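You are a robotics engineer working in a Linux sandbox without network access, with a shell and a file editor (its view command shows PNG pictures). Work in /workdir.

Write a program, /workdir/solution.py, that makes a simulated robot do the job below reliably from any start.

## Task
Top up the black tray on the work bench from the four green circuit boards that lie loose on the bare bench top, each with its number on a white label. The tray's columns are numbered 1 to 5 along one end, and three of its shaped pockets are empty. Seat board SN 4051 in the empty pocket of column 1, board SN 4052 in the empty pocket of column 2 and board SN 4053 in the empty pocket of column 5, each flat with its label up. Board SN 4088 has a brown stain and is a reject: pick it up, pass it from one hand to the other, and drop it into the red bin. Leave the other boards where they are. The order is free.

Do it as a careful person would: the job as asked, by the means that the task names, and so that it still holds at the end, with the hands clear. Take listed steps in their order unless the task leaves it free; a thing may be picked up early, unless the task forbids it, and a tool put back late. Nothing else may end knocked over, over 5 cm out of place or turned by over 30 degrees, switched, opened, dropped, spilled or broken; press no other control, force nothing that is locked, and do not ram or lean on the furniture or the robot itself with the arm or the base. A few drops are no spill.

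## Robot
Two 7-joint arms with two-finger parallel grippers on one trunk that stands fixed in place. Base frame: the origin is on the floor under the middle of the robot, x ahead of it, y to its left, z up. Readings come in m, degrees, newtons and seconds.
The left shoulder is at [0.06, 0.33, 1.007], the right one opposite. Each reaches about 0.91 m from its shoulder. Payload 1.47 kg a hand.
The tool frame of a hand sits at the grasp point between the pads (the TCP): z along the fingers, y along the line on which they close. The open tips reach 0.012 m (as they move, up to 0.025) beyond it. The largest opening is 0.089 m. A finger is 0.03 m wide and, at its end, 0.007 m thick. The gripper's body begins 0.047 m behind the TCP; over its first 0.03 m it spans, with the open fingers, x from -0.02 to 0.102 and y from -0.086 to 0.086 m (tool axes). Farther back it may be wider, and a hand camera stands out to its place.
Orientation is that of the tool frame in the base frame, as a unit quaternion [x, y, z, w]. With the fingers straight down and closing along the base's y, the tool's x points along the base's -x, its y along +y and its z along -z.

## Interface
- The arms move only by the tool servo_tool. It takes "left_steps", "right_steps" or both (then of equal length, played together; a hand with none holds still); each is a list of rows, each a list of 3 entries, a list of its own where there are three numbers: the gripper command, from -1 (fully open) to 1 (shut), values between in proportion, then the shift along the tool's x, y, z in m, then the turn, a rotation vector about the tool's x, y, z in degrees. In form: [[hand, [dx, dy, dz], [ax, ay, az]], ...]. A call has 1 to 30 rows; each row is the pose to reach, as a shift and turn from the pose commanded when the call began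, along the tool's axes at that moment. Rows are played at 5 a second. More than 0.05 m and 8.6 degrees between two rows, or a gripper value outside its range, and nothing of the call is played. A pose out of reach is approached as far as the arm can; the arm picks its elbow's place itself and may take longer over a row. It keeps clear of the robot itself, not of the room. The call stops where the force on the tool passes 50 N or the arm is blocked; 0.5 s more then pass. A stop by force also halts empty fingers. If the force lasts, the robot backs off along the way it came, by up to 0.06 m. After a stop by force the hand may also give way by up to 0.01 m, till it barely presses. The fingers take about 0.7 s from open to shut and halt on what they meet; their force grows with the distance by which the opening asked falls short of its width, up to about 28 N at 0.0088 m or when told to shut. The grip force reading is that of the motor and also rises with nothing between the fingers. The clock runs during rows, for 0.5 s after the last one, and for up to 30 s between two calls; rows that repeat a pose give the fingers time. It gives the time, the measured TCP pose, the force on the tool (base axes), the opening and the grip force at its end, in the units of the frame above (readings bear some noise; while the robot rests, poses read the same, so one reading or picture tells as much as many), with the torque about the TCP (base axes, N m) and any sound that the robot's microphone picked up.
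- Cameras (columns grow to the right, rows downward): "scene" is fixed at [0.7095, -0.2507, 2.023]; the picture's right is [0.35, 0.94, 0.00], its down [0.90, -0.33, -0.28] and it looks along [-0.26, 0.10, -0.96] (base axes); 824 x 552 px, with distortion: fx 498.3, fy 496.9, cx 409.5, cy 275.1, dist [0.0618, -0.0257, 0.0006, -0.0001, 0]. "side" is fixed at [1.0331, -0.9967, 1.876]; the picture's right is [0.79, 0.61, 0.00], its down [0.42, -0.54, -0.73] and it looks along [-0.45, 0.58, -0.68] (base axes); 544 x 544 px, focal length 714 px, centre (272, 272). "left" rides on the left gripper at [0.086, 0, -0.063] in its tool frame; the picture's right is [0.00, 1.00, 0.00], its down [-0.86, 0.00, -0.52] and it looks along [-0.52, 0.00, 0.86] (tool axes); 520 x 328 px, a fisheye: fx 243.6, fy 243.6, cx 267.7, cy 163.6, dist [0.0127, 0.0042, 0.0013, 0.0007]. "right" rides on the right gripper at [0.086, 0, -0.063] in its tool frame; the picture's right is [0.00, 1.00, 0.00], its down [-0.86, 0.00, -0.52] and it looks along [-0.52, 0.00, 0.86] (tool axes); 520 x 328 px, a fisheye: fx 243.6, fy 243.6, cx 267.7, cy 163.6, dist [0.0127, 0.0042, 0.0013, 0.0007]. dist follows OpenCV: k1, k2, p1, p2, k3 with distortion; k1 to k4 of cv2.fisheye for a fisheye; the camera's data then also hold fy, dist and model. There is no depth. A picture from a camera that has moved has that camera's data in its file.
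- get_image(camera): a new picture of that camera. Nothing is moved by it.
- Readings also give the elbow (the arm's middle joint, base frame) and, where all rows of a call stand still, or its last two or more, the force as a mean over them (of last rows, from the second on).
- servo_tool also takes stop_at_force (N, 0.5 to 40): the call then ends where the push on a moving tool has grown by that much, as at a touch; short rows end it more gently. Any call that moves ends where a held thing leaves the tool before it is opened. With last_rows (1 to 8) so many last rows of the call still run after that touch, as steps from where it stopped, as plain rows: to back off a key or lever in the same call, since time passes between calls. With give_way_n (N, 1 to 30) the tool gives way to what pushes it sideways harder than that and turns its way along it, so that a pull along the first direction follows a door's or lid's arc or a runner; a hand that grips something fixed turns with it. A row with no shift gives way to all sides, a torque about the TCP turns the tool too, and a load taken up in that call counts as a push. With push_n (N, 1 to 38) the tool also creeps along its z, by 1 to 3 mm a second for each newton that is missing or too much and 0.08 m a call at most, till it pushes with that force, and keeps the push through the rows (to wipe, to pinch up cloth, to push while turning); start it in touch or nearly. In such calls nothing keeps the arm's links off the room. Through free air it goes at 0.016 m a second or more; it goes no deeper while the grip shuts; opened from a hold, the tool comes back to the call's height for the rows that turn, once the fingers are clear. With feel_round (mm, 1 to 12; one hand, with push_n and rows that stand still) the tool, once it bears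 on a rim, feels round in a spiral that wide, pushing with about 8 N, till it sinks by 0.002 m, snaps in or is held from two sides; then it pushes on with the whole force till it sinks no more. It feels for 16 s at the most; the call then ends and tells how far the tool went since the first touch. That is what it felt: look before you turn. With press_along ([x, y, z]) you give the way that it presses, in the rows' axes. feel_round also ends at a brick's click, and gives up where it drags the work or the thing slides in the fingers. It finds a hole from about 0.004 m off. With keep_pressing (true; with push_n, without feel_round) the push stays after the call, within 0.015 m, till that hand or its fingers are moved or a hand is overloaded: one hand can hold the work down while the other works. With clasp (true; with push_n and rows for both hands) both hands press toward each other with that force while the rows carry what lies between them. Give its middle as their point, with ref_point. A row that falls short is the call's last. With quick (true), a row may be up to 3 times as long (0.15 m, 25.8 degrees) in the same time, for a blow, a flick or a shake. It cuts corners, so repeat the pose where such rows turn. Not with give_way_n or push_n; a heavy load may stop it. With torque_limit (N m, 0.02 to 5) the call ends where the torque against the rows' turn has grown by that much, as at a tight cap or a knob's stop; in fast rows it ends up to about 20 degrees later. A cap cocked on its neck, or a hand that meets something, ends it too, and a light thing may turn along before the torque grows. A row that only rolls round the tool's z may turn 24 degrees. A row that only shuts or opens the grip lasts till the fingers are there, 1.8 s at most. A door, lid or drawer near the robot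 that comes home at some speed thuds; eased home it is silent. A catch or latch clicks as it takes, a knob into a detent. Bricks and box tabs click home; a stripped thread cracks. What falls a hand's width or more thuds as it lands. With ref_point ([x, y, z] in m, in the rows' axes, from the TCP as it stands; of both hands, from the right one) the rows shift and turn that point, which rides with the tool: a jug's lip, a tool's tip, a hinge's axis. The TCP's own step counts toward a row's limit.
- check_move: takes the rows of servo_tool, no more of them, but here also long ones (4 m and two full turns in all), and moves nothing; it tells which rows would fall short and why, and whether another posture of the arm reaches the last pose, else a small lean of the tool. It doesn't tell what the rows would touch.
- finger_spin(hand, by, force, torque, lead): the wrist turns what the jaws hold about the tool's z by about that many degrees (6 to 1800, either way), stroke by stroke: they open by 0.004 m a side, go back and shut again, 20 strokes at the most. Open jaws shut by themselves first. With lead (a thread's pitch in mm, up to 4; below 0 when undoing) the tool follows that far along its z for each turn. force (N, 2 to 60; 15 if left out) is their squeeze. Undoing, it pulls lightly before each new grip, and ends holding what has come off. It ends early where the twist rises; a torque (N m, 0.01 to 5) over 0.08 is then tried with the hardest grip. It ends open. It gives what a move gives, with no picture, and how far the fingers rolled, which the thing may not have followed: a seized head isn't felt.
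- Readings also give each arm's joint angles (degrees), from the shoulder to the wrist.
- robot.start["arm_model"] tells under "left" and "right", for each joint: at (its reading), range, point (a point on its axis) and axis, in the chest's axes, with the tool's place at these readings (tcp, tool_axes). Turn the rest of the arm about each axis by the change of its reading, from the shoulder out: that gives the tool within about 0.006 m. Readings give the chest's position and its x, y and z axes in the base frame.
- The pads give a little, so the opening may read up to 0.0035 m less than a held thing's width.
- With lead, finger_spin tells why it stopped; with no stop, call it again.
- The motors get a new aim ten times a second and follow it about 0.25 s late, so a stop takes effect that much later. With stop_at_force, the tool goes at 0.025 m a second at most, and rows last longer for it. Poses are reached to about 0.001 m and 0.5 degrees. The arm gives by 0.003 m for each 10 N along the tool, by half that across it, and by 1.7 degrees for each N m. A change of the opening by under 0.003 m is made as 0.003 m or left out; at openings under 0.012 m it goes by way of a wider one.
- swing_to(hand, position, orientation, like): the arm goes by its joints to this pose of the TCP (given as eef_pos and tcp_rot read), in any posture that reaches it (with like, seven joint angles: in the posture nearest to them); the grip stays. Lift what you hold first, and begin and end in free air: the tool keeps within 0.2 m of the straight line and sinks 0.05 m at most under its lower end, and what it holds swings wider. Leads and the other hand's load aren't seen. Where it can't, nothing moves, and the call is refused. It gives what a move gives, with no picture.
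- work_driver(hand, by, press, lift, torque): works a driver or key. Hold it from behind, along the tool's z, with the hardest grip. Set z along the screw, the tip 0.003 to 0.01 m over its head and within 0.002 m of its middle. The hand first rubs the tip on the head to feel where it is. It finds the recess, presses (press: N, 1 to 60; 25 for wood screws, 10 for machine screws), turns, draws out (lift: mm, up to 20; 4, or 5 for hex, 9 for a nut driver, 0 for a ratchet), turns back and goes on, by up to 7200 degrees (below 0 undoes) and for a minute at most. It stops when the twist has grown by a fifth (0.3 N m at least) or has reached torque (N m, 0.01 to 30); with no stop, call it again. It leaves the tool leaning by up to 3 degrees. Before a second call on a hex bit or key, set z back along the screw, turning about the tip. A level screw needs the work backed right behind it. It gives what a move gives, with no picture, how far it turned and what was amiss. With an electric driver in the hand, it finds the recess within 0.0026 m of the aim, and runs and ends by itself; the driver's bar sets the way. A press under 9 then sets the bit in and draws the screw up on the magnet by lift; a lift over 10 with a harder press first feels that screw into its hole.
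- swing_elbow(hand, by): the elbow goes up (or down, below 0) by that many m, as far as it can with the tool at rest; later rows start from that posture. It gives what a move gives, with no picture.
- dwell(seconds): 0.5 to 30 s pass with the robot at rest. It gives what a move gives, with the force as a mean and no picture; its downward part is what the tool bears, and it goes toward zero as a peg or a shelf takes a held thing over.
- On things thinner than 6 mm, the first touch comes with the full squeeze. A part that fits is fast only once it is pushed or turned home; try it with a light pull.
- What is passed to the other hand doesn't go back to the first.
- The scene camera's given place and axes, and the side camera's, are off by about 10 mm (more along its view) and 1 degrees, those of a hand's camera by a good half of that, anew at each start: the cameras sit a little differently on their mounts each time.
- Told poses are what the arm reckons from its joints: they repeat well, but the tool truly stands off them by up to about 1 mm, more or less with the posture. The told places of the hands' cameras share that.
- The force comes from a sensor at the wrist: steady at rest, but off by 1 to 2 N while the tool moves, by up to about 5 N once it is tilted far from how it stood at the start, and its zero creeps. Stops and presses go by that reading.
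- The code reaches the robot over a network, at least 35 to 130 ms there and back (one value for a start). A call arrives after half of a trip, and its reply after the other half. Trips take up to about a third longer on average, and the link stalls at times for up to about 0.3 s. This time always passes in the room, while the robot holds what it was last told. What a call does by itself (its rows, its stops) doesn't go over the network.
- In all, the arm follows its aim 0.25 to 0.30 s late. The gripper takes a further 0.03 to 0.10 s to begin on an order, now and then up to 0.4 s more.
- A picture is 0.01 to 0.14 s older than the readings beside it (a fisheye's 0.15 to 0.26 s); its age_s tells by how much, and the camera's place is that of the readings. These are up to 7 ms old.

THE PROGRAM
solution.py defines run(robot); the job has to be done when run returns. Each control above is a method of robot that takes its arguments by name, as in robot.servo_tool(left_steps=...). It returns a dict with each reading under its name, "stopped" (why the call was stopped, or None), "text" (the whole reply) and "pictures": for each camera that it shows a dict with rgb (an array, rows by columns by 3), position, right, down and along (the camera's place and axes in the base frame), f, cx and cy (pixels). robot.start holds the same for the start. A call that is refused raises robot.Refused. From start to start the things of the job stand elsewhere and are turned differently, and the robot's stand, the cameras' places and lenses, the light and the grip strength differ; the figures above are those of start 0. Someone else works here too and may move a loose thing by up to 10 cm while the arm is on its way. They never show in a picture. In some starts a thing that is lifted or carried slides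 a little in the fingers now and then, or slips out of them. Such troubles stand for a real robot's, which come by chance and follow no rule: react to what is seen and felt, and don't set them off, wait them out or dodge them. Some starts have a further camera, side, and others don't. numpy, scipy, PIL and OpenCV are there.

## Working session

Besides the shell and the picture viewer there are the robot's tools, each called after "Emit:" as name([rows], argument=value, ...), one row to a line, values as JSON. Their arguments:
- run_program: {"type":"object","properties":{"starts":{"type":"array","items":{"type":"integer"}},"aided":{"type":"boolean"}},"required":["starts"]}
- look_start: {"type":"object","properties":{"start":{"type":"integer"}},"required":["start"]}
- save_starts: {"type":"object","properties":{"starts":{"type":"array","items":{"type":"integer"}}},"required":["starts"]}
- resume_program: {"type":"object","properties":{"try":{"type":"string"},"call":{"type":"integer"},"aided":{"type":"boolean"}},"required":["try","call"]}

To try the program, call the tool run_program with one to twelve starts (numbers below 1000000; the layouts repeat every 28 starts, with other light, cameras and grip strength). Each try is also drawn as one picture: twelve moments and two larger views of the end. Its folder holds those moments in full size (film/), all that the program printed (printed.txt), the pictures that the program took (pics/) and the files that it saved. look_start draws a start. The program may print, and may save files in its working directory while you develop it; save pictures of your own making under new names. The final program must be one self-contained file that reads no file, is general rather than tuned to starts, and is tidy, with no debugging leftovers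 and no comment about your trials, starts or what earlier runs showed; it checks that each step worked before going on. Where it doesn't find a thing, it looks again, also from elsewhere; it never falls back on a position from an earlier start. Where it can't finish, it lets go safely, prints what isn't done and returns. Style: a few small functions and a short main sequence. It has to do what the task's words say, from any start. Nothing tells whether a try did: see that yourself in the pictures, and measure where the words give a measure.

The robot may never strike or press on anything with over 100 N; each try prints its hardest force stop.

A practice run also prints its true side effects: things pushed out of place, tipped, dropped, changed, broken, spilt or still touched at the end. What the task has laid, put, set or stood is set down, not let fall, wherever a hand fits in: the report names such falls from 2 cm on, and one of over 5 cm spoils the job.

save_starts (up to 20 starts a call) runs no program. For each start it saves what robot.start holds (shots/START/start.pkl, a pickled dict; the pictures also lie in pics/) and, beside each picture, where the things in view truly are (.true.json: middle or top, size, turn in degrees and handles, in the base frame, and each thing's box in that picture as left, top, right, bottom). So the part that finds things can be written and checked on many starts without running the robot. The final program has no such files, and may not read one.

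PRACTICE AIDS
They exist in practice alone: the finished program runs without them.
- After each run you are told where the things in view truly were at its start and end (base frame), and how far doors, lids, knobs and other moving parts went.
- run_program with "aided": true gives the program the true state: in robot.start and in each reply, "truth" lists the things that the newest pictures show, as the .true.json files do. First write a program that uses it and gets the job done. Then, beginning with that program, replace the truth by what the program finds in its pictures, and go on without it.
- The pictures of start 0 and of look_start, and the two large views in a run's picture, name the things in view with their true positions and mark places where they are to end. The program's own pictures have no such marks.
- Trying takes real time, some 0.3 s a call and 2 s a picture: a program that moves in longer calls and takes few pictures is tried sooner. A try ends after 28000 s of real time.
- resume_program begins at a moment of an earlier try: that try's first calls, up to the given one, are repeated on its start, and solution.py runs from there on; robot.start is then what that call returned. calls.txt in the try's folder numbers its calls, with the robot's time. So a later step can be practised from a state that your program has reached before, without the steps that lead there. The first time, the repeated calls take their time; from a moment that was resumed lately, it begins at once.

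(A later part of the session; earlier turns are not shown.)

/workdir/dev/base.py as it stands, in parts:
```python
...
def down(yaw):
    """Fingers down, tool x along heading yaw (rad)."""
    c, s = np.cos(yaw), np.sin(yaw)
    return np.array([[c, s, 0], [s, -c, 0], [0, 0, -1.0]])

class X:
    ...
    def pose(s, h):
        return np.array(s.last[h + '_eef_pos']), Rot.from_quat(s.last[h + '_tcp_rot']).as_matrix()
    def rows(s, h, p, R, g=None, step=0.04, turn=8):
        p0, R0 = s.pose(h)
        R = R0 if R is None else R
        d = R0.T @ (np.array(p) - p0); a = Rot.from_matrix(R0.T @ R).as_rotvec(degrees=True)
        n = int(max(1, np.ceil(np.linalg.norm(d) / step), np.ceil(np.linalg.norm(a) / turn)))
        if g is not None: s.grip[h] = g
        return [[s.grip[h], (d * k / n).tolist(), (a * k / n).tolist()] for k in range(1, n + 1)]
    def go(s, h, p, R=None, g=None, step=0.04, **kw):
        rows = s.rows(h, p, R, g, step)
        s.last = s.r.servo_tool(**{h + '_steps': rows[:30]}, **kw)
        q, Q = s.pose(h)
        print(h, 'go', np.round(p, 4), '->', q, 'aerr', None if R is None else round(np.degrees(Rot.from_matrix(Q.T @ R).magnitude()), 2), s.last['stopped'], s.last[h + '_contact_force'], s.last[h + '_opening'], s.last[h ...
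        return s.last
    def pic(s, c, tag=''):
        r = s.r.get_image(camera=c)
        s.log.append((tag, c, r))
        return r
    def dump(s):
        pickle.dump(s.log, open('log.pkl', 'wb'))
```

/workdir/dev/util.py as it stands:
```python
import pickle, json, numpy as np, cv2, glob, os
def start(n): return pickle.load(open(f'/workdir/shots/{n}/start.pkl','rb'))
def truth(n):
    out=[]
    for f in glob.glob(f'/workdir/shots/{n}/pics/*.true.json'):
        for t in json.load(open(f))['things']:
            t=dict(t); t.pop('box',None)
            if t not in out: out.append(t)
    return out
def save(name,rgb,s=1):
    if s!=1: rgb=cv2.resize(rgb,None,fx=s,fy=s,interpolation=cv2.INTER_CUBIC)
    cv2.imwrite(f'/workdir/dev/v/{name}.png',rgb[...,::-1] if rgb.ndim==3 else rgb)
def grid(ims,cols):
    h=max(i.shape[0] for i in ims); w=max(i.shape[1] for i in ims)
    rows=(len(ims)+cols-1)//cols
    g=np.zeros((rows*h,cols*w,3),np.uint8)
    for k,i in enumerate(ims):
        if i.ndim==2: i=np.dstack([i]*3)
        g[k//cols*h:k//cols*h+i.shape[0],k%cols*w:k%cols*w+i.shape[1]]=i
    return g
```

View /workdir/dev/v/a.png

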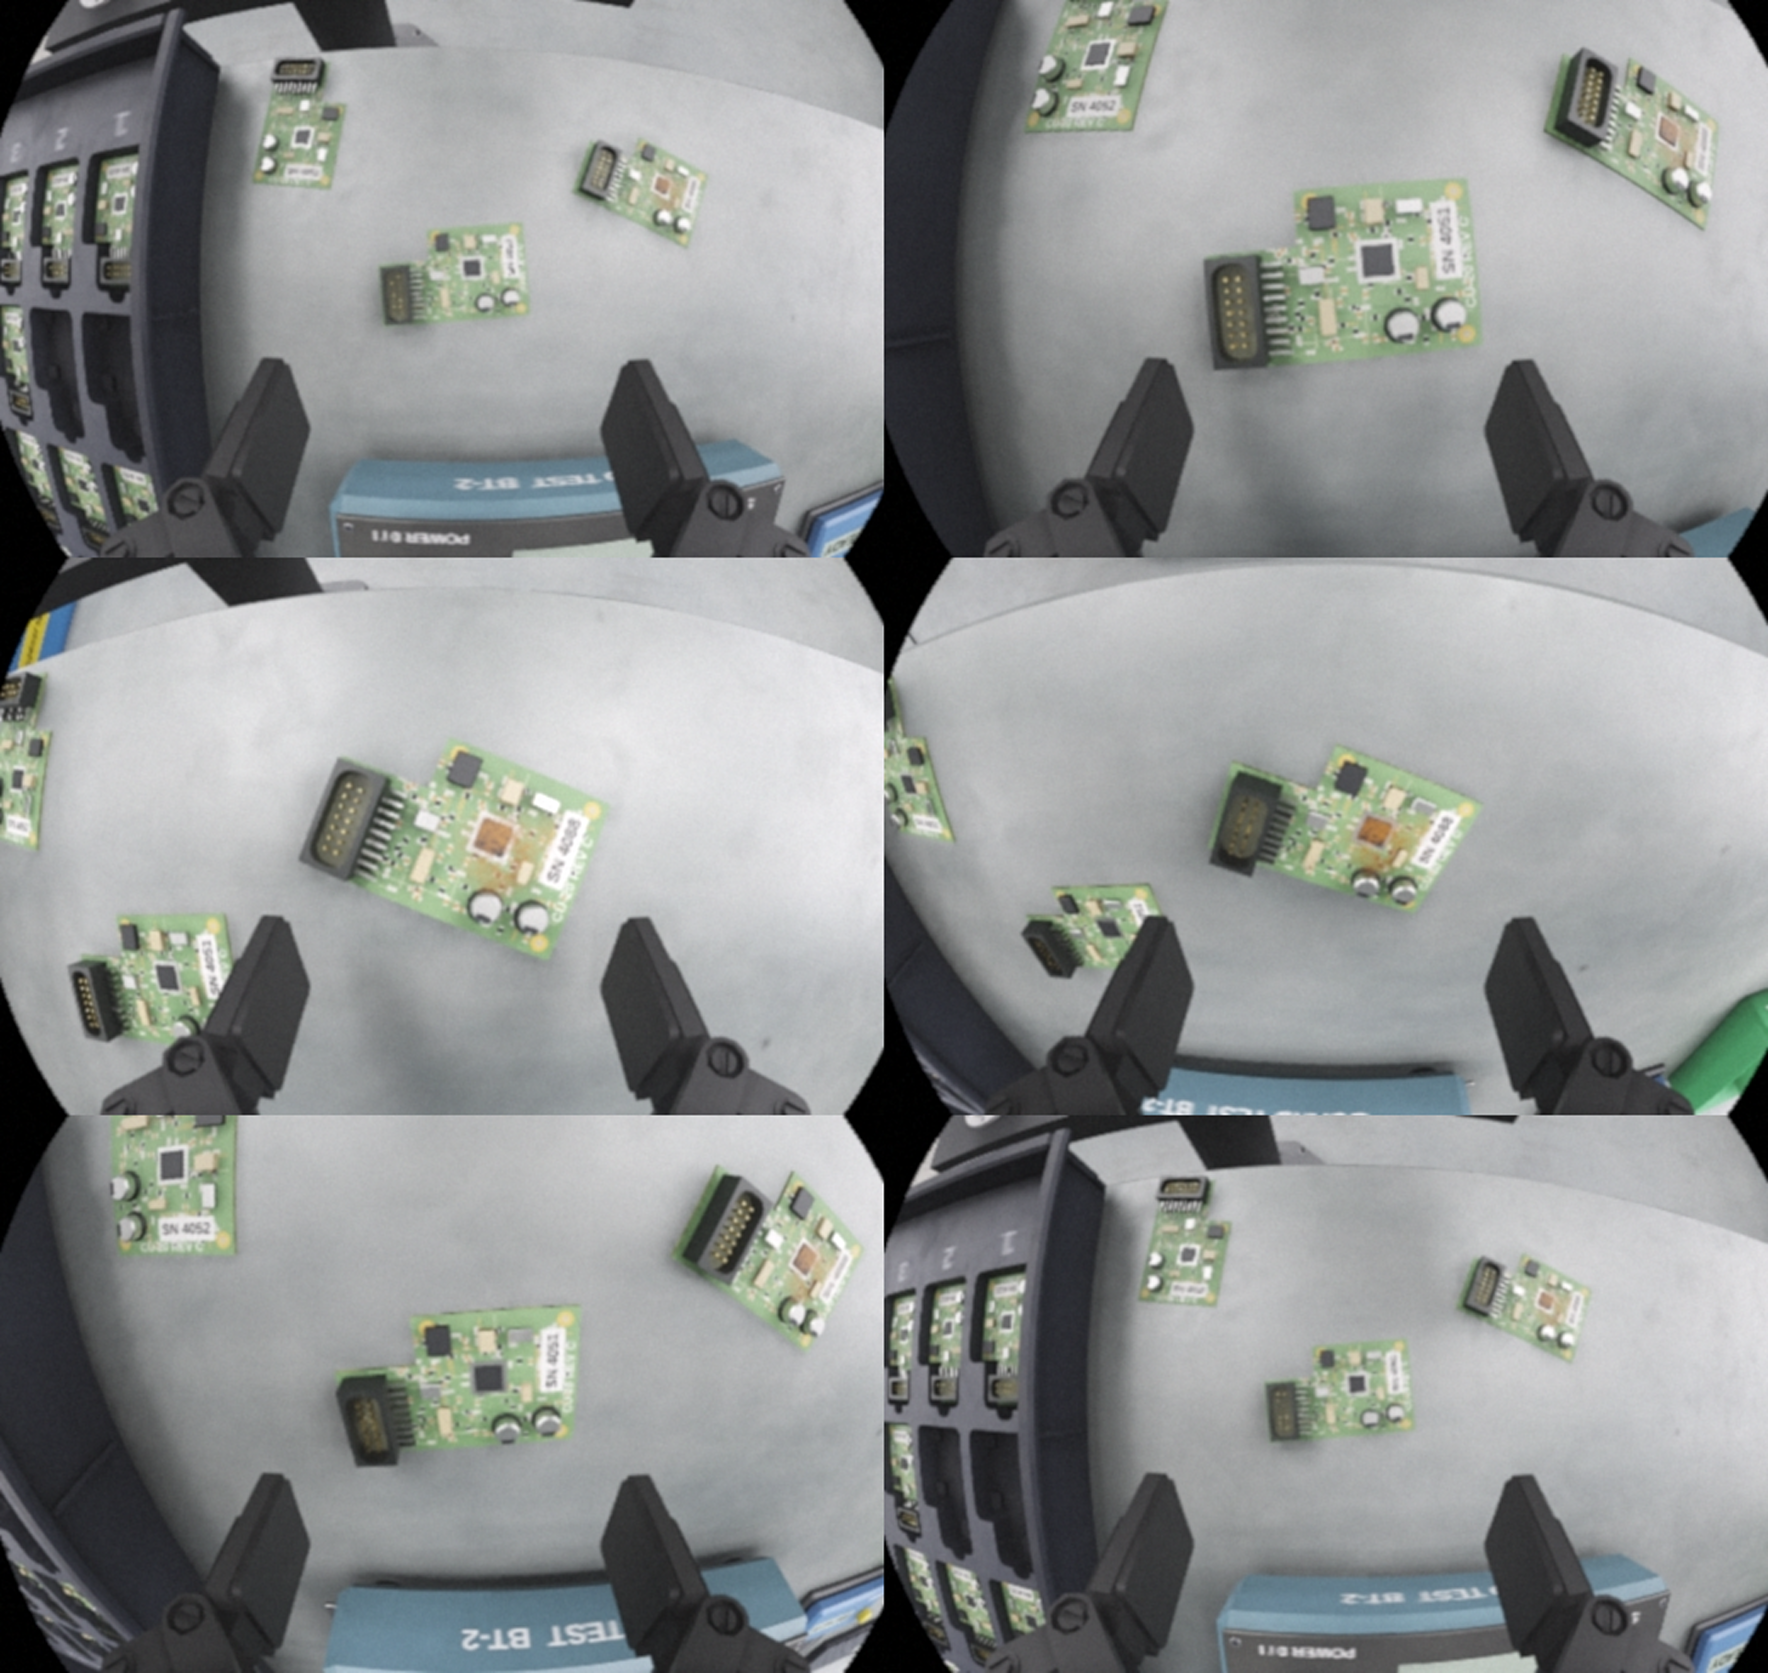

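View /workdir/dev/v/b.png

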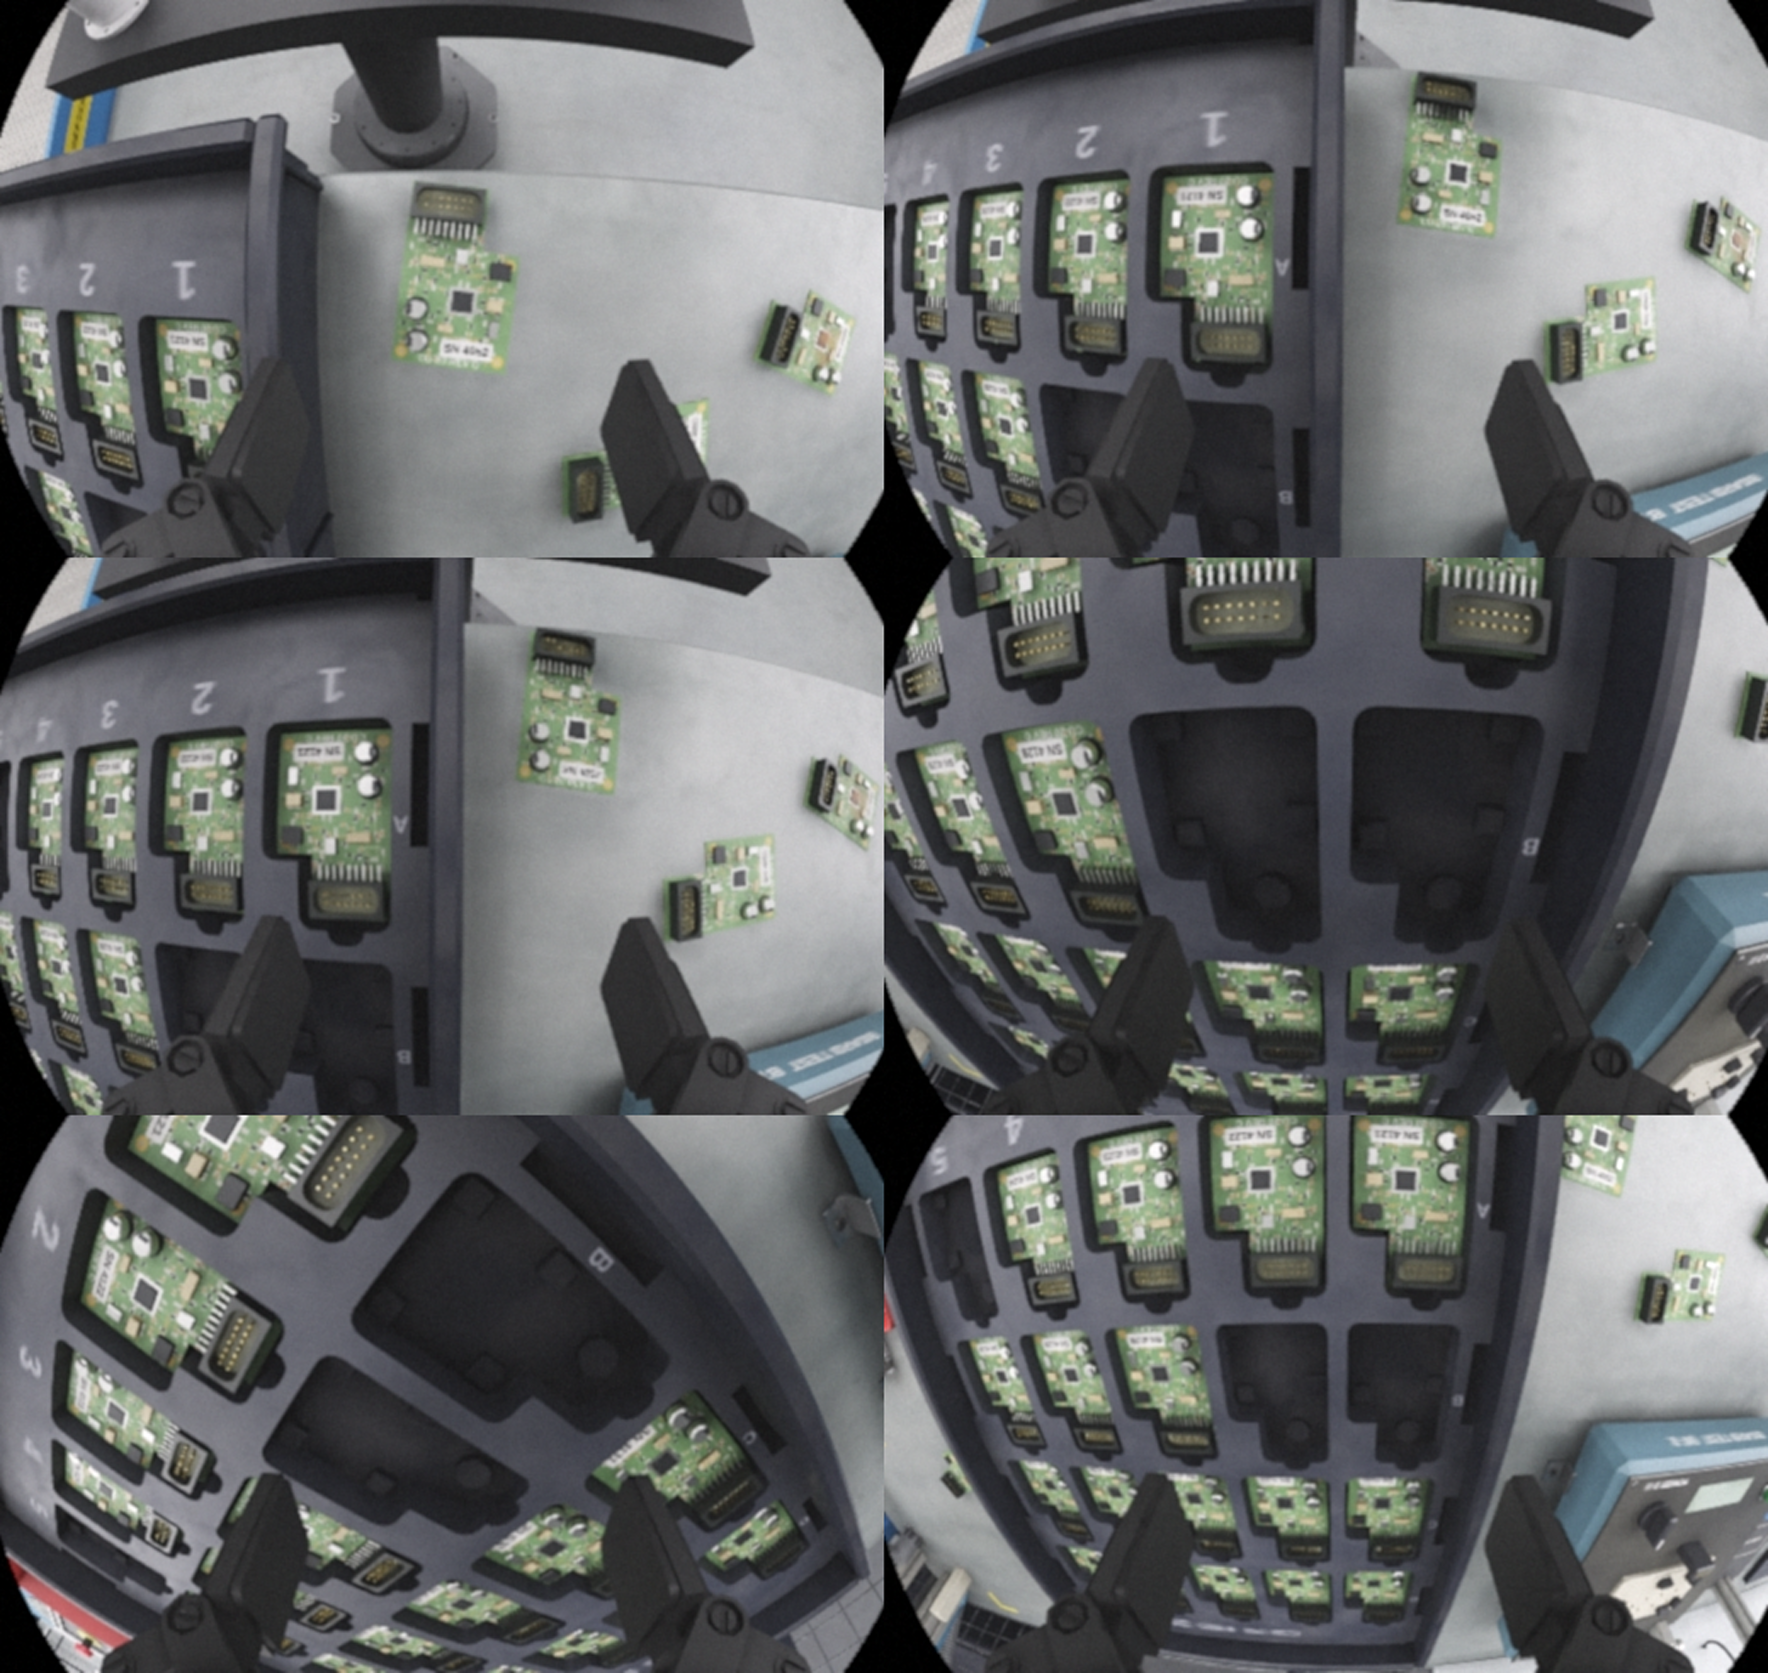

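View /workdir/dev/v/c.png

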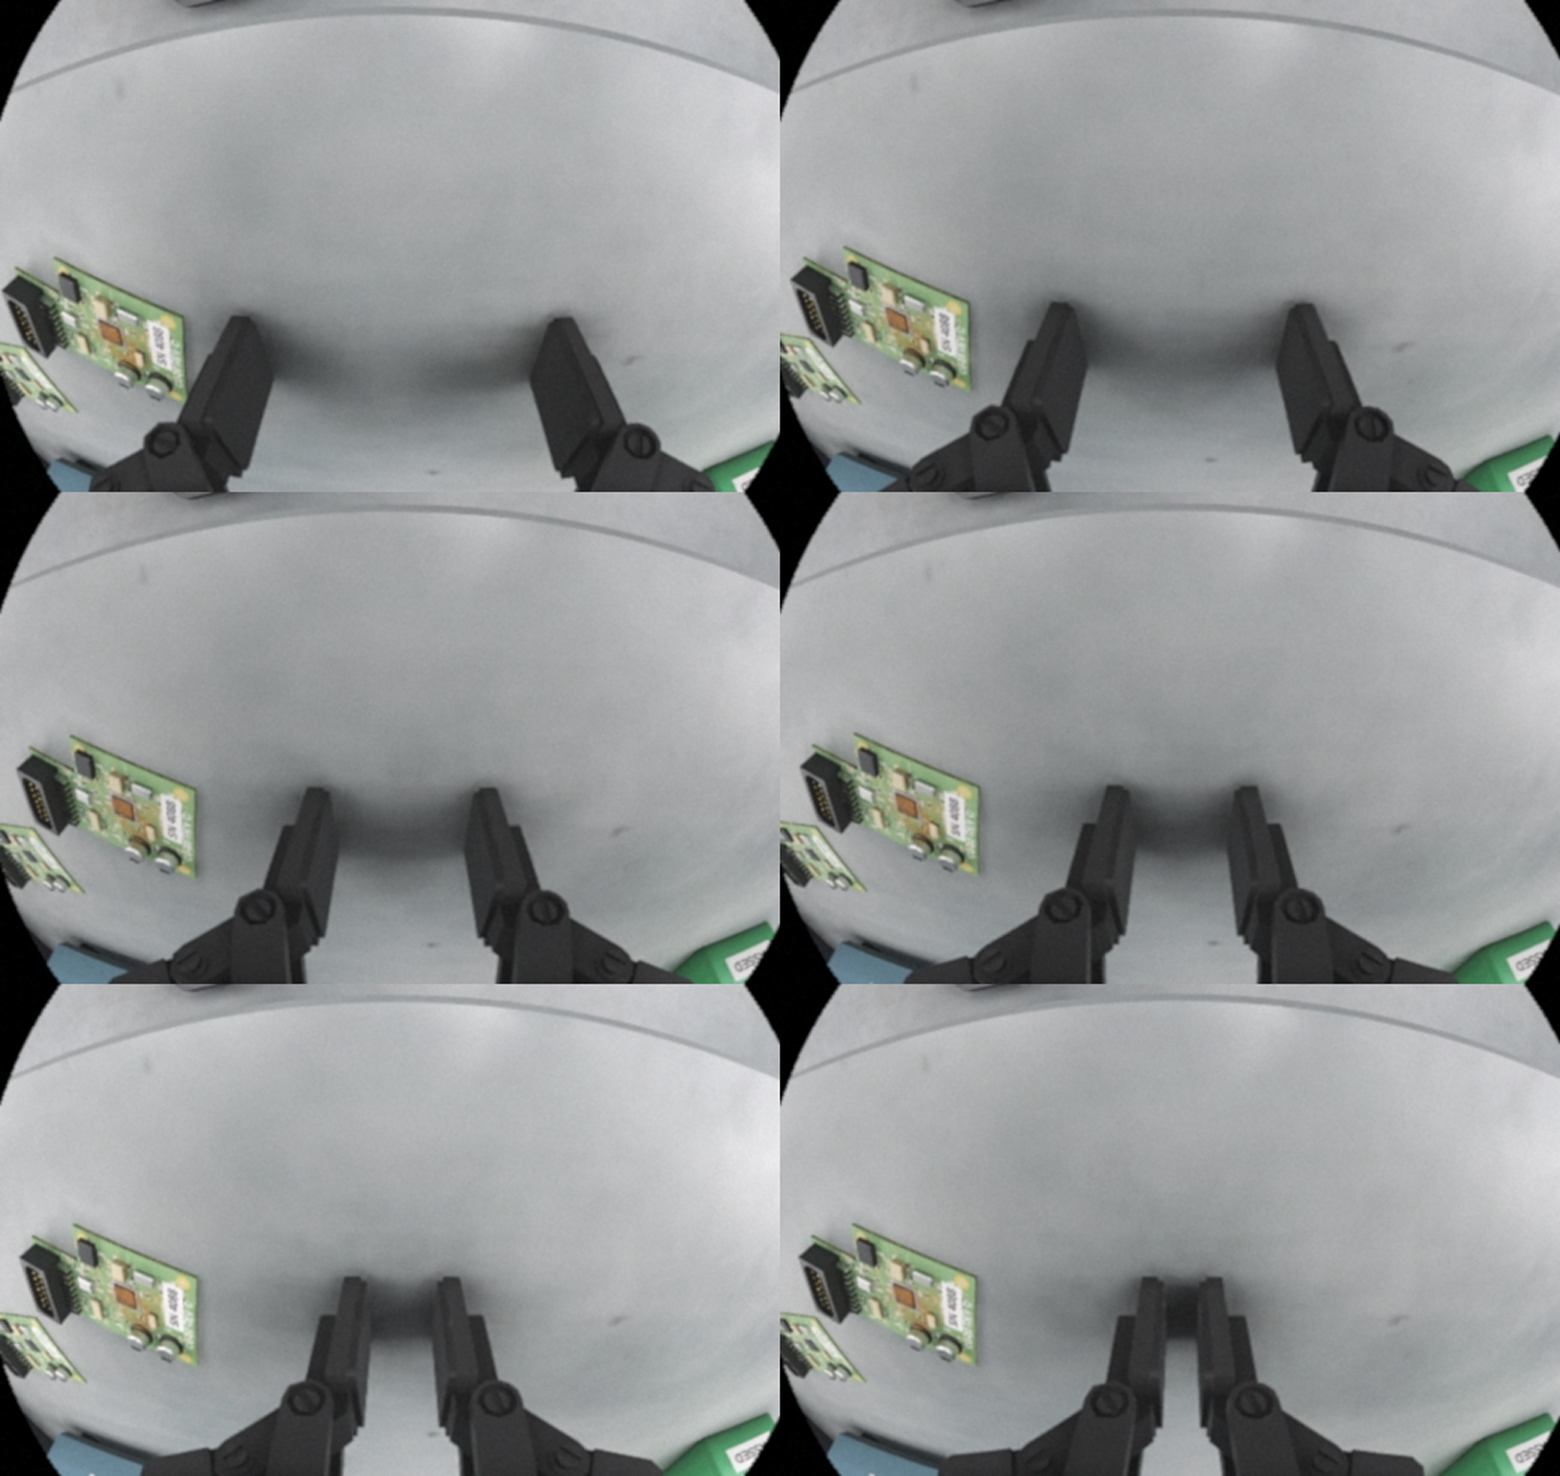

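```bash
cd /workdir/dev
cat > kin.py <<'E'
import numpy as np
from scipy.spatial.transform import Rotation as Rot
def rod(a,t):
    K=np.array([[0,-a[2],a[1]],[a[2],0,-a[0]],[-a[1],a[0],0]])
    return np.eye(3)+np.sin(t)*K+(1-np.cos(t))*K@K
class Kin:
    def __init__(s,start,h):
        m=start['arm_model'][h]; c=np.array(start['chest position'])
        s.at=np.radians(m['at']); s.lim=np.radians(m['range']); s.pt=np.array(m['point'])+c; s.ax=np.array(m['axis']); s.ax/=np.linalg.norm(s.ax,axis=1)[:,None]
        s.tcp=np.array(m['tcp'])+c; s.R=np.array(m['tool_axes']).T
    def fk(s,q):
        R=np.eye(3); t=np.zeros(3); P=[];A=[]
        for a,p,d in zip(s.ax,s.pt,q-s.at):
            P.append(R@p+t); A.append(R@a)
            r=rod(a,d); t=t+R@(p-r@p); R=R@r
        return R@s.tcp+t,R@s.R,np.array(P),np.array(A)
E
python3 -c "
from util import *; from kin import *
np.set_printoptions(precision=4,suppress=True)
for n in (0,20):
  for h in ('left','right'):
    k=Kin(start(n),h); p,R,P,A=k.fk(np.zeros(7)); print(h,p,'\n',R,'\n',np.c_[P,A])
for n in range(28):
    T=truth(n); o=[]
    for t in T:
        if t['name']=='circuit board' and t['centre'][2]<0.9:
            a=np.radians(t['yaw']); c=np.array(t['centre'][:2])+0.037*np.array([-np.sin(a),np.cos(a)])+0.01*np.array([-np.cos(a),-np.sin(a)])
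            dl=np.hypot(*(c-[.06,.33])); dr=np.hypot(*(c-[.06,-.33])); sh=[.06,.33] if dl<dr else [.06,-.33]
            d=c-sh; o.append((round(min(dl,dr),3),int((t['yaw']-90-np.degrees(np.arctan2(d[1],d[0]))+180)%360-180)))
    print(n,[(float(a),b) for a,b in o])
"
```

```text
left [-0.0409  0.3302  1.8894] 
 [[-1.      0.      0.0001]
 [-0.     -1.      0.    ]
 [ 0.0001  0.      1.    ]] 
 [[ 0.0599  0.3301  1.0071  0.      0.     -1.    ]
 [ 0.0599  0.3301  1.0071  0.0001  1.      0.    ]
 [ 0.0598  0.3301  1.3001  0.0001 -0.     -1.    ]
 [ 0.1124  0.3301  1.3001 -0.      1.     -0.    ]
 [ 0.0349  0.3301  1.6426  0.0001 -0.     -1.    ]
 [ 0.0349  0.3301  1.6426  0.      1.      0.    ]
 [-0.0409  0.3301  1.7396 -0.0001 -0.     -1.    ]]
right [-0.041  -0.3298  1.8895] 
 [[-1. -0. -0.]
 [ 0. -1.  0.]
 [-0.  0.  1.]] 
 [[ 0.0599 -0.3299  1.0071  0.      0.      1.    ]
 [ 0.0599 -0.3299  1.0071  0.      1.      0.    ]
 [ 0.0599 -0.3299  1.3001  0.      0.      1.    ]
 [ 0.1125 -0.3298  1.3001  0.      1.     -0.    ]
 [ 0.035  -0.3298  1.6426  0.     -0.      1.    ]
 [ 0.035  -0.3298  1.6426  0.0001  1.     -0.    ]
 [-0.041  -0.3298  1.7397 -0.      0.      1.    ]]
left [-0.0411  0.3299  1.8891] 
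 [[-1.      0.     -0.0001]
 [ 0.     -1.     -0.0001]
 [-0.0001 -0.0001  1.    ]] 
 [[ 0.0601  0.3299  1.0069  0.      0.     -1.    ]
 [ 0.0601  0.3299  1.0069 -0.      1.      0.    ]
 [ 0.0601  0.3299  1.2999  0.0001  0.     -1.    ]
 [ 0.1126  0.3299  1.2999  0.0001  1.      0.    ]
 [ 0.035   0.3299  1.6423  0.0001  0.0001 -1.    ]
 [ 0.035   0.3299  1.6423  0.      1.      0.0001]
 [-0.041   0.3299  1.7393  0.0001  0.0001 -1.    ]]
right [-0.0408 -0.3301  1.8892] 
 [[-1.     -0.      0.0001]
 [ 0.     -1.      0.    ]
 [ 0.0001  0.      1.    ]] 
 [[ 0.0601 -0.3301  1.0069  0.      0.      1.    ]
 [ 0.0601 -0.3301  1.0069  0.0001  1.      0.    ]
 [ 0.0601 -0.3301  1.2999 -0.0001 -0.      1.    ]
 [ 0.1126 -0.3301  1.2999  0.      1.     -0.    ]
 [ 0.0351 -0.33    1.6423  0.      0.      1.    ]
 [ 0.0351 -0.33    1.6423  0.      1.     -0.    ]
 [-0.0409 -0.3301  1.7394  0.0001  0.      1.    ]]
0 [(0.405, 69), (0.506, 111), (0.395, 25), (0.731, 126)]
1 [(0.452, -144), (0.565, 126), (0.571, -130), (0.729, -174)]
2 [(0.501, -63), (0.513, 79), (0.39, -133), (0.745, 69)]
3 [(0.451, -47), (0.482, 5), (0.573, 152), (0.599, -78)]
4 [(0.522, 8), (0.596, -172), (0.545, -129), (0.621, -63)]
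5 [(0.417, 118), (0.373, -9), (0.526, -124), (0.627, -45)]
6 [(0.407, -52), (0.517, -179), (0.545, 69), (0.686, 101)]
7 [(0.49, 140), (0.535, 139), (0.498, 48), (0.728, 116)]
8 [(0.429, -38), (0.548, 13), (0.509, -123), (0.78, 156)]
9 [(0.444, 151), (0.428, -22), (0.428, -24), (0.752, 46)]
10 [(0.517, -131), (0.528, 110), (0.411, 177), (0.731, 46)]
11 [(0.42, -93), (0.62, -144), (0.57, 33), (0.697, -12)]
12 [(0.359, -41), (0.467, -88), (0.355, -91), (0.661, 47)]
13 [(0.436, 84), (0.566, 170), (0.495, 28), (0.688, 12)]
14 [(0.421, -64), (0.515, -86), (0.439, 92), (0.675, -29)]
15 [(0.455, 37), (0.501, -46), (0.471, -131), (0.703, 156)]
16 [(0.435, -4), (0.447, -46), (0.43, 33), (0.699, -120)]
17 [(0.497, 134), (0.523, 160), (0.553, 78), (0.65, 167)]
18 [(0.432, -29), (0.589, 112), (0.462, 113), (0.679, -79)]
19 [(0.421, 1), (0.611, 123), (0.513, 137), (0.732, 19)]
20 [(0.269, 156), (0.372, -131), (0.17, -163), (0.815, -63)]
21 [(0.574, -128), (0.543, 87), (0.388, 89), (0.692, 40)]
22 [(0.343, -57), (0.49, -64), (0.444, -149), (0.763, -114)]
23 [(0.386, 25), (0.609, 110), (0.53, 172), (0.713, -62)]
24 [(0.377, 14), (0.489, 32), (0.439, 26), (0.659, 30)]
25 [(0.573, -93), (0.524, 161), (0.367, -69), (0.671, -157)]
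26 [(0.448, -84), (0.527, 111), (0.403, -128), (0.697, 23)]
27 [(0.384, 18), (0.574, 83), (0.41, -71), (0.827, 178)]
```

```bash
cd /workdir; cat dev/base.py > solution.py; cat >> solution.py <<'E'

def run(robot):
    x = X(robot); h = 'left'
    def short(r): return {k: v for k, v in r.items() if k not in ('truth', 'pictures', 'text')}
    def boards(r): return [(t['centre'], t['yaw'], t['tilt']) for t in r['truth'] if t['name'] == 'circuit board' and t['centre'][1] > -0.03 and t['centre'][0] > 0.5]
    r = robot.check_move(left_steps=x.rows(h, [0.5, 0.2, 1.0], down(np.pi - 2), step=0.2, turn=60)); print(short(r), r['text'])
    r = robot.check_move(left_steps=x.rows(h, [0.5, 0.2, 1.0], down(np.pi + 2), step=0.2, turn=60)); print(short(r), r['text'])
    r = robot.check_move(left_steps=x.rows(h, [0.9, 0.2, 1.0], down(np.pi), step=0.2, turn=60)); print(short(r), r['text'])
    r = robot.check_move(left_steps=x.rows(h, [0.18, 0.4, 1.0], down(np.pi), step=0.2, turn=60)); print(short(r), r['text'])
    r = robot.check_move(left_steps=x.rows(h, [0.35, -0.15, 1.15], down(np.pi), step=0.2, turn=60)); print(short(r), r['text'])
    a = np.radians(-175); c = np.array([0.533, 0.225]) + 0.037 * np.array([-np.sin(a), np.cos(a)]) - 0.01 * np.array([np.cos(a), np.sin(a)])
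    R = down(a - np.pi / 2)
    for like in ([17, 20, 0, 110, 0, 70, 70], [-30, 30, 60, 110, 0, 70, 70]):
        try:
            x.last = robot.swing_to(hand=h, position=[*c, 1.05], orientation=Rot.from_matrix(R).as_quat().tolist(), like=like)
            print(x.last['text'][:420], x.last['text'][-200:], list(x.last['pictures']))
        except robot.Refused as e: print('refused', e)
    x.go(h, [*c, 0.96], R, g=-0.25); x.go(h, [*c, 0.96], R); x.pic(h, 'hover')
    for k in range(3):
        x.last = robot.servo_tool(left_steps=[[-0.25, [0, 0, 0], [0, 0, 0]]]); print('zero', x.pose(h)[0], x.last['left_tcp_rot'], list(x.last['pictures']))
    for k in range(4):
        x.last = robot.servo_tool(left_steps=[[-0.25, [0.0003, 0, 0], [0, 0, 0]]]); print('tiny', x.pose(h)[0], x.last['left_tcp_rot'])
    x.go(h, [*c, 0.92], R); x.pic(h, 'low')
    x.go(h, [*c, 0.9114], R); x.pic(h, 'at')
    x.go(h, [*c, 0.9114], R, g=1); x.pic(h, 'shut'); print(x.last['left_grasp_force'])
    x.go(h, [*c, 1.0], R); r = x.pic(h, 'lifted'); print(boards(r)); x.pic('side', 'lifted')
    pc = np.array([0.61 + 0.037, -0.005 + 0.01])
    x.go(h, [*pc, 1.0], down(np.pi)); x.go(h, [*pc, 0.97], down(np.pi)); r = x.pic(h, 'over'); print(boards(r))
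    x.go(h, [*pc, 0.955], down(np.pi)); r = x.pic(h, 'over2'); print(boards(r))
    x.go(h, [*pc, 0.935], down(np.pi), step=0.002, stop_at_force=3); r = x.pic(h, 'down'); print(boards(r))
    x.go(h, x.pose(h)[0], None, g=-0.1)
    x.go(h, [*pc, 0.98], down(np.pi)); r = x.pic(h, 'after'); print(boards(r))
    for p in ([0.42, -0.04], [0.61, -0.079 + 0.0], [0.535, -0.068], [0.465, -0.06], [0.385, -0.04]):
        x.go(h, [*p, 1.0], down(np.pi), g=1); x.go(h, [*p, 0.99 if p[0] < 0.4 else 0.96], down(np.pi))
        x.go(h, [*p, 0.92], down(np.pi), step=0.003, stop_at_force=2)
        x.go(h, [*p, 1.0], down(np.pi))
    x.go(h, [0.5, 0.3, 1.1], down(np.pi - 0.5), g=-0.2)
    x.dump()
E
```

```text
(no output)
```

Emit:
run_program(starts=[0], aided=true)

```text
start 0: the program ran to its end; ended at 52 s after 57 calls; force stops 0; side effects: none; picture: runs/004_start0/film.png
truly, at the start (base frame, m): circuit board middle [0.469, 0.354, 0.887], turned 158.0 degrees; rework bin middle [0.46, -0.452, 0.91], turned 180.0 degrees; circuit board middle [0.533, 0.225, 0.887], turned -175.0 degrees; station tray pocket B1 top [0.61, -0.005, 0.911], turned -90.0 degrees; circuit board middle [0.43, 0.122, 0.887], turned 83.0 degrees; station tray pocket B2 top [0.61, -0.079, 0.911], turned -90.0 degrees; circuit board middle [0.742, -0.493, 0.887], turned -159.0 degrees; station tray pocket A5 top [0.498, -0.299, 0.911], turned -90.0 degrees; circuit board middle [0.498, -0.152, 0.918], turned -91.0 degrees; circuit board middle [0.498, -0.225, 0.918], turned -90.0 degrees; circuit board middle [0.498, -0.078, 0.918], turned -91.0 degrees; circuit board middle [0.498, -0.005, 0.918], turned -90.0 degrees; circuit board middle [0.61, -0.153, 0.918],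 turned -90.0 degrees; circuit board middle [0.61, -0.225, 0.918], turned -90.0 degrees; circuit board middle [0.61, -0.299, 0.918], turned -89.0 degrees; station tray middle [0.66, -0.152, 0.917], turned -90.0 degrees
truly, at the end (base frame, m): circuit board middle [0.469, 0.354, 0.887], turned 158.0 degrees; rework bin middle [0.46, -0.452, 0.91], turned 180.0 degrees; circuit board middle [0.611, -0.005, 0.918], turned -93.0 degrees; station tray pocket B1 top [0.61, -0.005, 0.911], turned -90.0 degrees; circuit board middle [0.43, 0.122, 0.887], turned 83.0 degrees; station tray pocket B2 top [0.61, -0.079, 0.911], turned -90.0 degrees; circuit board middle [0.742, -0.493, 0.887], turned -159.0 degrees; station tray pocket A5 top [0.498, -0.299, 0.911], turned -90.0 degrees; tester power switch middle [0.697, 0.21, 0.966], turned to 0.0 degrees (shut 0.0, open 90.0); green start button middle [0.695, 0.39, 0.961], slid to -0.0 (shut 0.0, open 0.004); circuit board middle [0.498, -0.152, 0.918], turned -91.0 degrees; circuit board middle [0.498, -0.225, 0.918], turned -90.0 degrees; circuit board middle [0.498, -0.078, 0.918], turned -91.0 degrees; circuit board middle [0.498, -0.005, 0.918], turned -90.0 degrees; circuit board middle [0.61, -0.153, 0.918], turned -90.0 degrees; circuit board middle [0.61, -0.225, 0.918], turned -90.0 degrees
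truly, parts that move: tester power switch turns from 0 (shut) to 90 (open) degrees: 0 at the start, 0 to 0 on the way, 0 at the end; green start button slides from 0 (shut) to 4 (open) mm: -0 at the start, -0 to -0 on the way, -0 at the end
go [ 0.61  -0.079  1.   ] -> [ 0.4592 -0.0272  0.9744] aerr 2.19 None [0.3, 0.4, -0.1] 0.0 [90.5, 92.4, -125.1, 93.5, 90.2, 125.2, 175.5] 36.1
left go [ 0.61  -0.079  0.96 ] -> [ 0.4603 -0.0279  0.9733] aerr 2.31 None [0.0, 0.3, 0.0] 0.0 [91.0, 91.6, -124.0, 93.4, 89.4, 124.1, 175.5] 36.9
left go [ 0.61  -0.079  0.92 ] -> [ 0.4616 -0.0294  0.9713] aerr 2.88 None [-0.1, 0.2, -0.1] 0.0 [92.0, 89.9, -122.0, 93.2, 87.7, 122.0, 175.3] 37.9
left go [ 0.61  -0.079  1.   ] -> [ 0.4634 -0.0302  0.9714] aerr 2.88 None [0.1, -0.1, 0.0] 0.0 [91.7, 89.8, -121.8, 92.7, 87.8, 121.9, 175.5] 38.7
left go [ 0.535 -0.068  1.   ] -> [ 0.4644 -0.0306  0.9713] aerr 2.88 None [0.2, 0.3, -0.1] 0.0 [90.9, 90.7, -122.8, 92.4, 89.0, 122.9, 175.6] 39.6
left go [ 0.535 -0.068  0.96 ] -> [ 0.4641 -0.0308  0.9702] aerr 3.33 None [-0.1, 0.5, -0.2] 0.0 [91.0, 90.8, -122.7, 92.6, 89.0, 122.8, 175.1] 40.4
left go [ 0.535 -0.068  0.92 ] -> [ 0.466  -0.0329  0.9681] aerr 3.46 None [0.0, 0.2, 0.1] 0.0 [90.6, 90.7, -122.4, 91.4, 88.9, 122.7, 175.5] 41.4
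left go [ 0.535 -0.068  1.   ] -> [ 0.4671 -0.0331  0.968 ] aerr 3.43 None [0.0, 0.1, -0.2] 0.0 [90.4, 90.6, -122.3, 91.1, 88.9, 122.7, 175.6] 42.2
left go [ 0.465 -0.06   1.   ] -> [ 0.467  -0.0331  0.9681] aerr 3.43 None [0.0, 0.0, 0.0] 0.0 [90.4, 90.6, -122.3, 91.2, 88.9, 122.7, 175.6] 43.0
left go [ 0.465 -0.06   0.96 ] -> [ 0.467  -0.0331  0.9681] aerr 3.43 None [0.1, 0.0, -0.1] 0.0 [90.4, 90.6, -122.3, 91.2, 88.9, 122.7, 175.6] 43.8
left go [ 0.465 -0.06   0.92 ] -> [ 0.4658 -0.0345  0.9626] aerr 3.76 None [-0.2, 0.0, 0.2] 0.0 [88.9, 94.3, -125.4, 91.8, 92.9, 125.7, 175.3] 45.0
left go [ 0.465 -0.06   1.   ] -> [ 0.4654 -0.0355  0.9623] aerr 3.77 None [0.2, 0.0, 0.0] 0.0 [89.7, 93.1, -124.0, 91.7, 91.6, 124.4, 175.4] 45.8
left go [ 0.385 -0.04   1.   ] -> [ 0.4614 -0.0358  0.9639] aerr 3.88 None [0.2, -0.2, -0.5] 0.0 [91.2, 91.7, -122.7, 92.2, 89.6, 123.1, 175.4] 46.6
left go [ 0.385 -0.04   0.99 ] -> [ 0.4615 -0.0359  0.9641] aerr 3.88 None [0.3, 0.0, -0.2] 0.0 [91.2, 91.7, -122.8, 92.2, 89.6, 123.1, 175.4] 47.4
left go [ 0.385 -0.04   0.92 ] -> [ 0.4604 -0.0353  0.963 ] aerr 3.88 None [0.1, 0.1, 0.1] 0.0 [91.4, 91.9, -122.7, 92.5, 89.6, 123.1, 175.3] 48.4
left go [ 0.385 -0.04   1.   ] -> [ 0.4604 -0.0353  0.963 ] aerr 3.88 None [0.0, 0.2, 0.1] 0.0 [91.4, 91.9, -122.7, 92.5, 89.6, 123.1, 175.3] 49.2
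left go [0.5 0.3 1.1] -> [0.4988 0.3    1.0991] aerr 0.37 None [0.0, -0.2, -0.4] 0.0531 [65.3, 71.7, -128.1, 96.6, 63.4, 123.4, 105.7] 51.8
```

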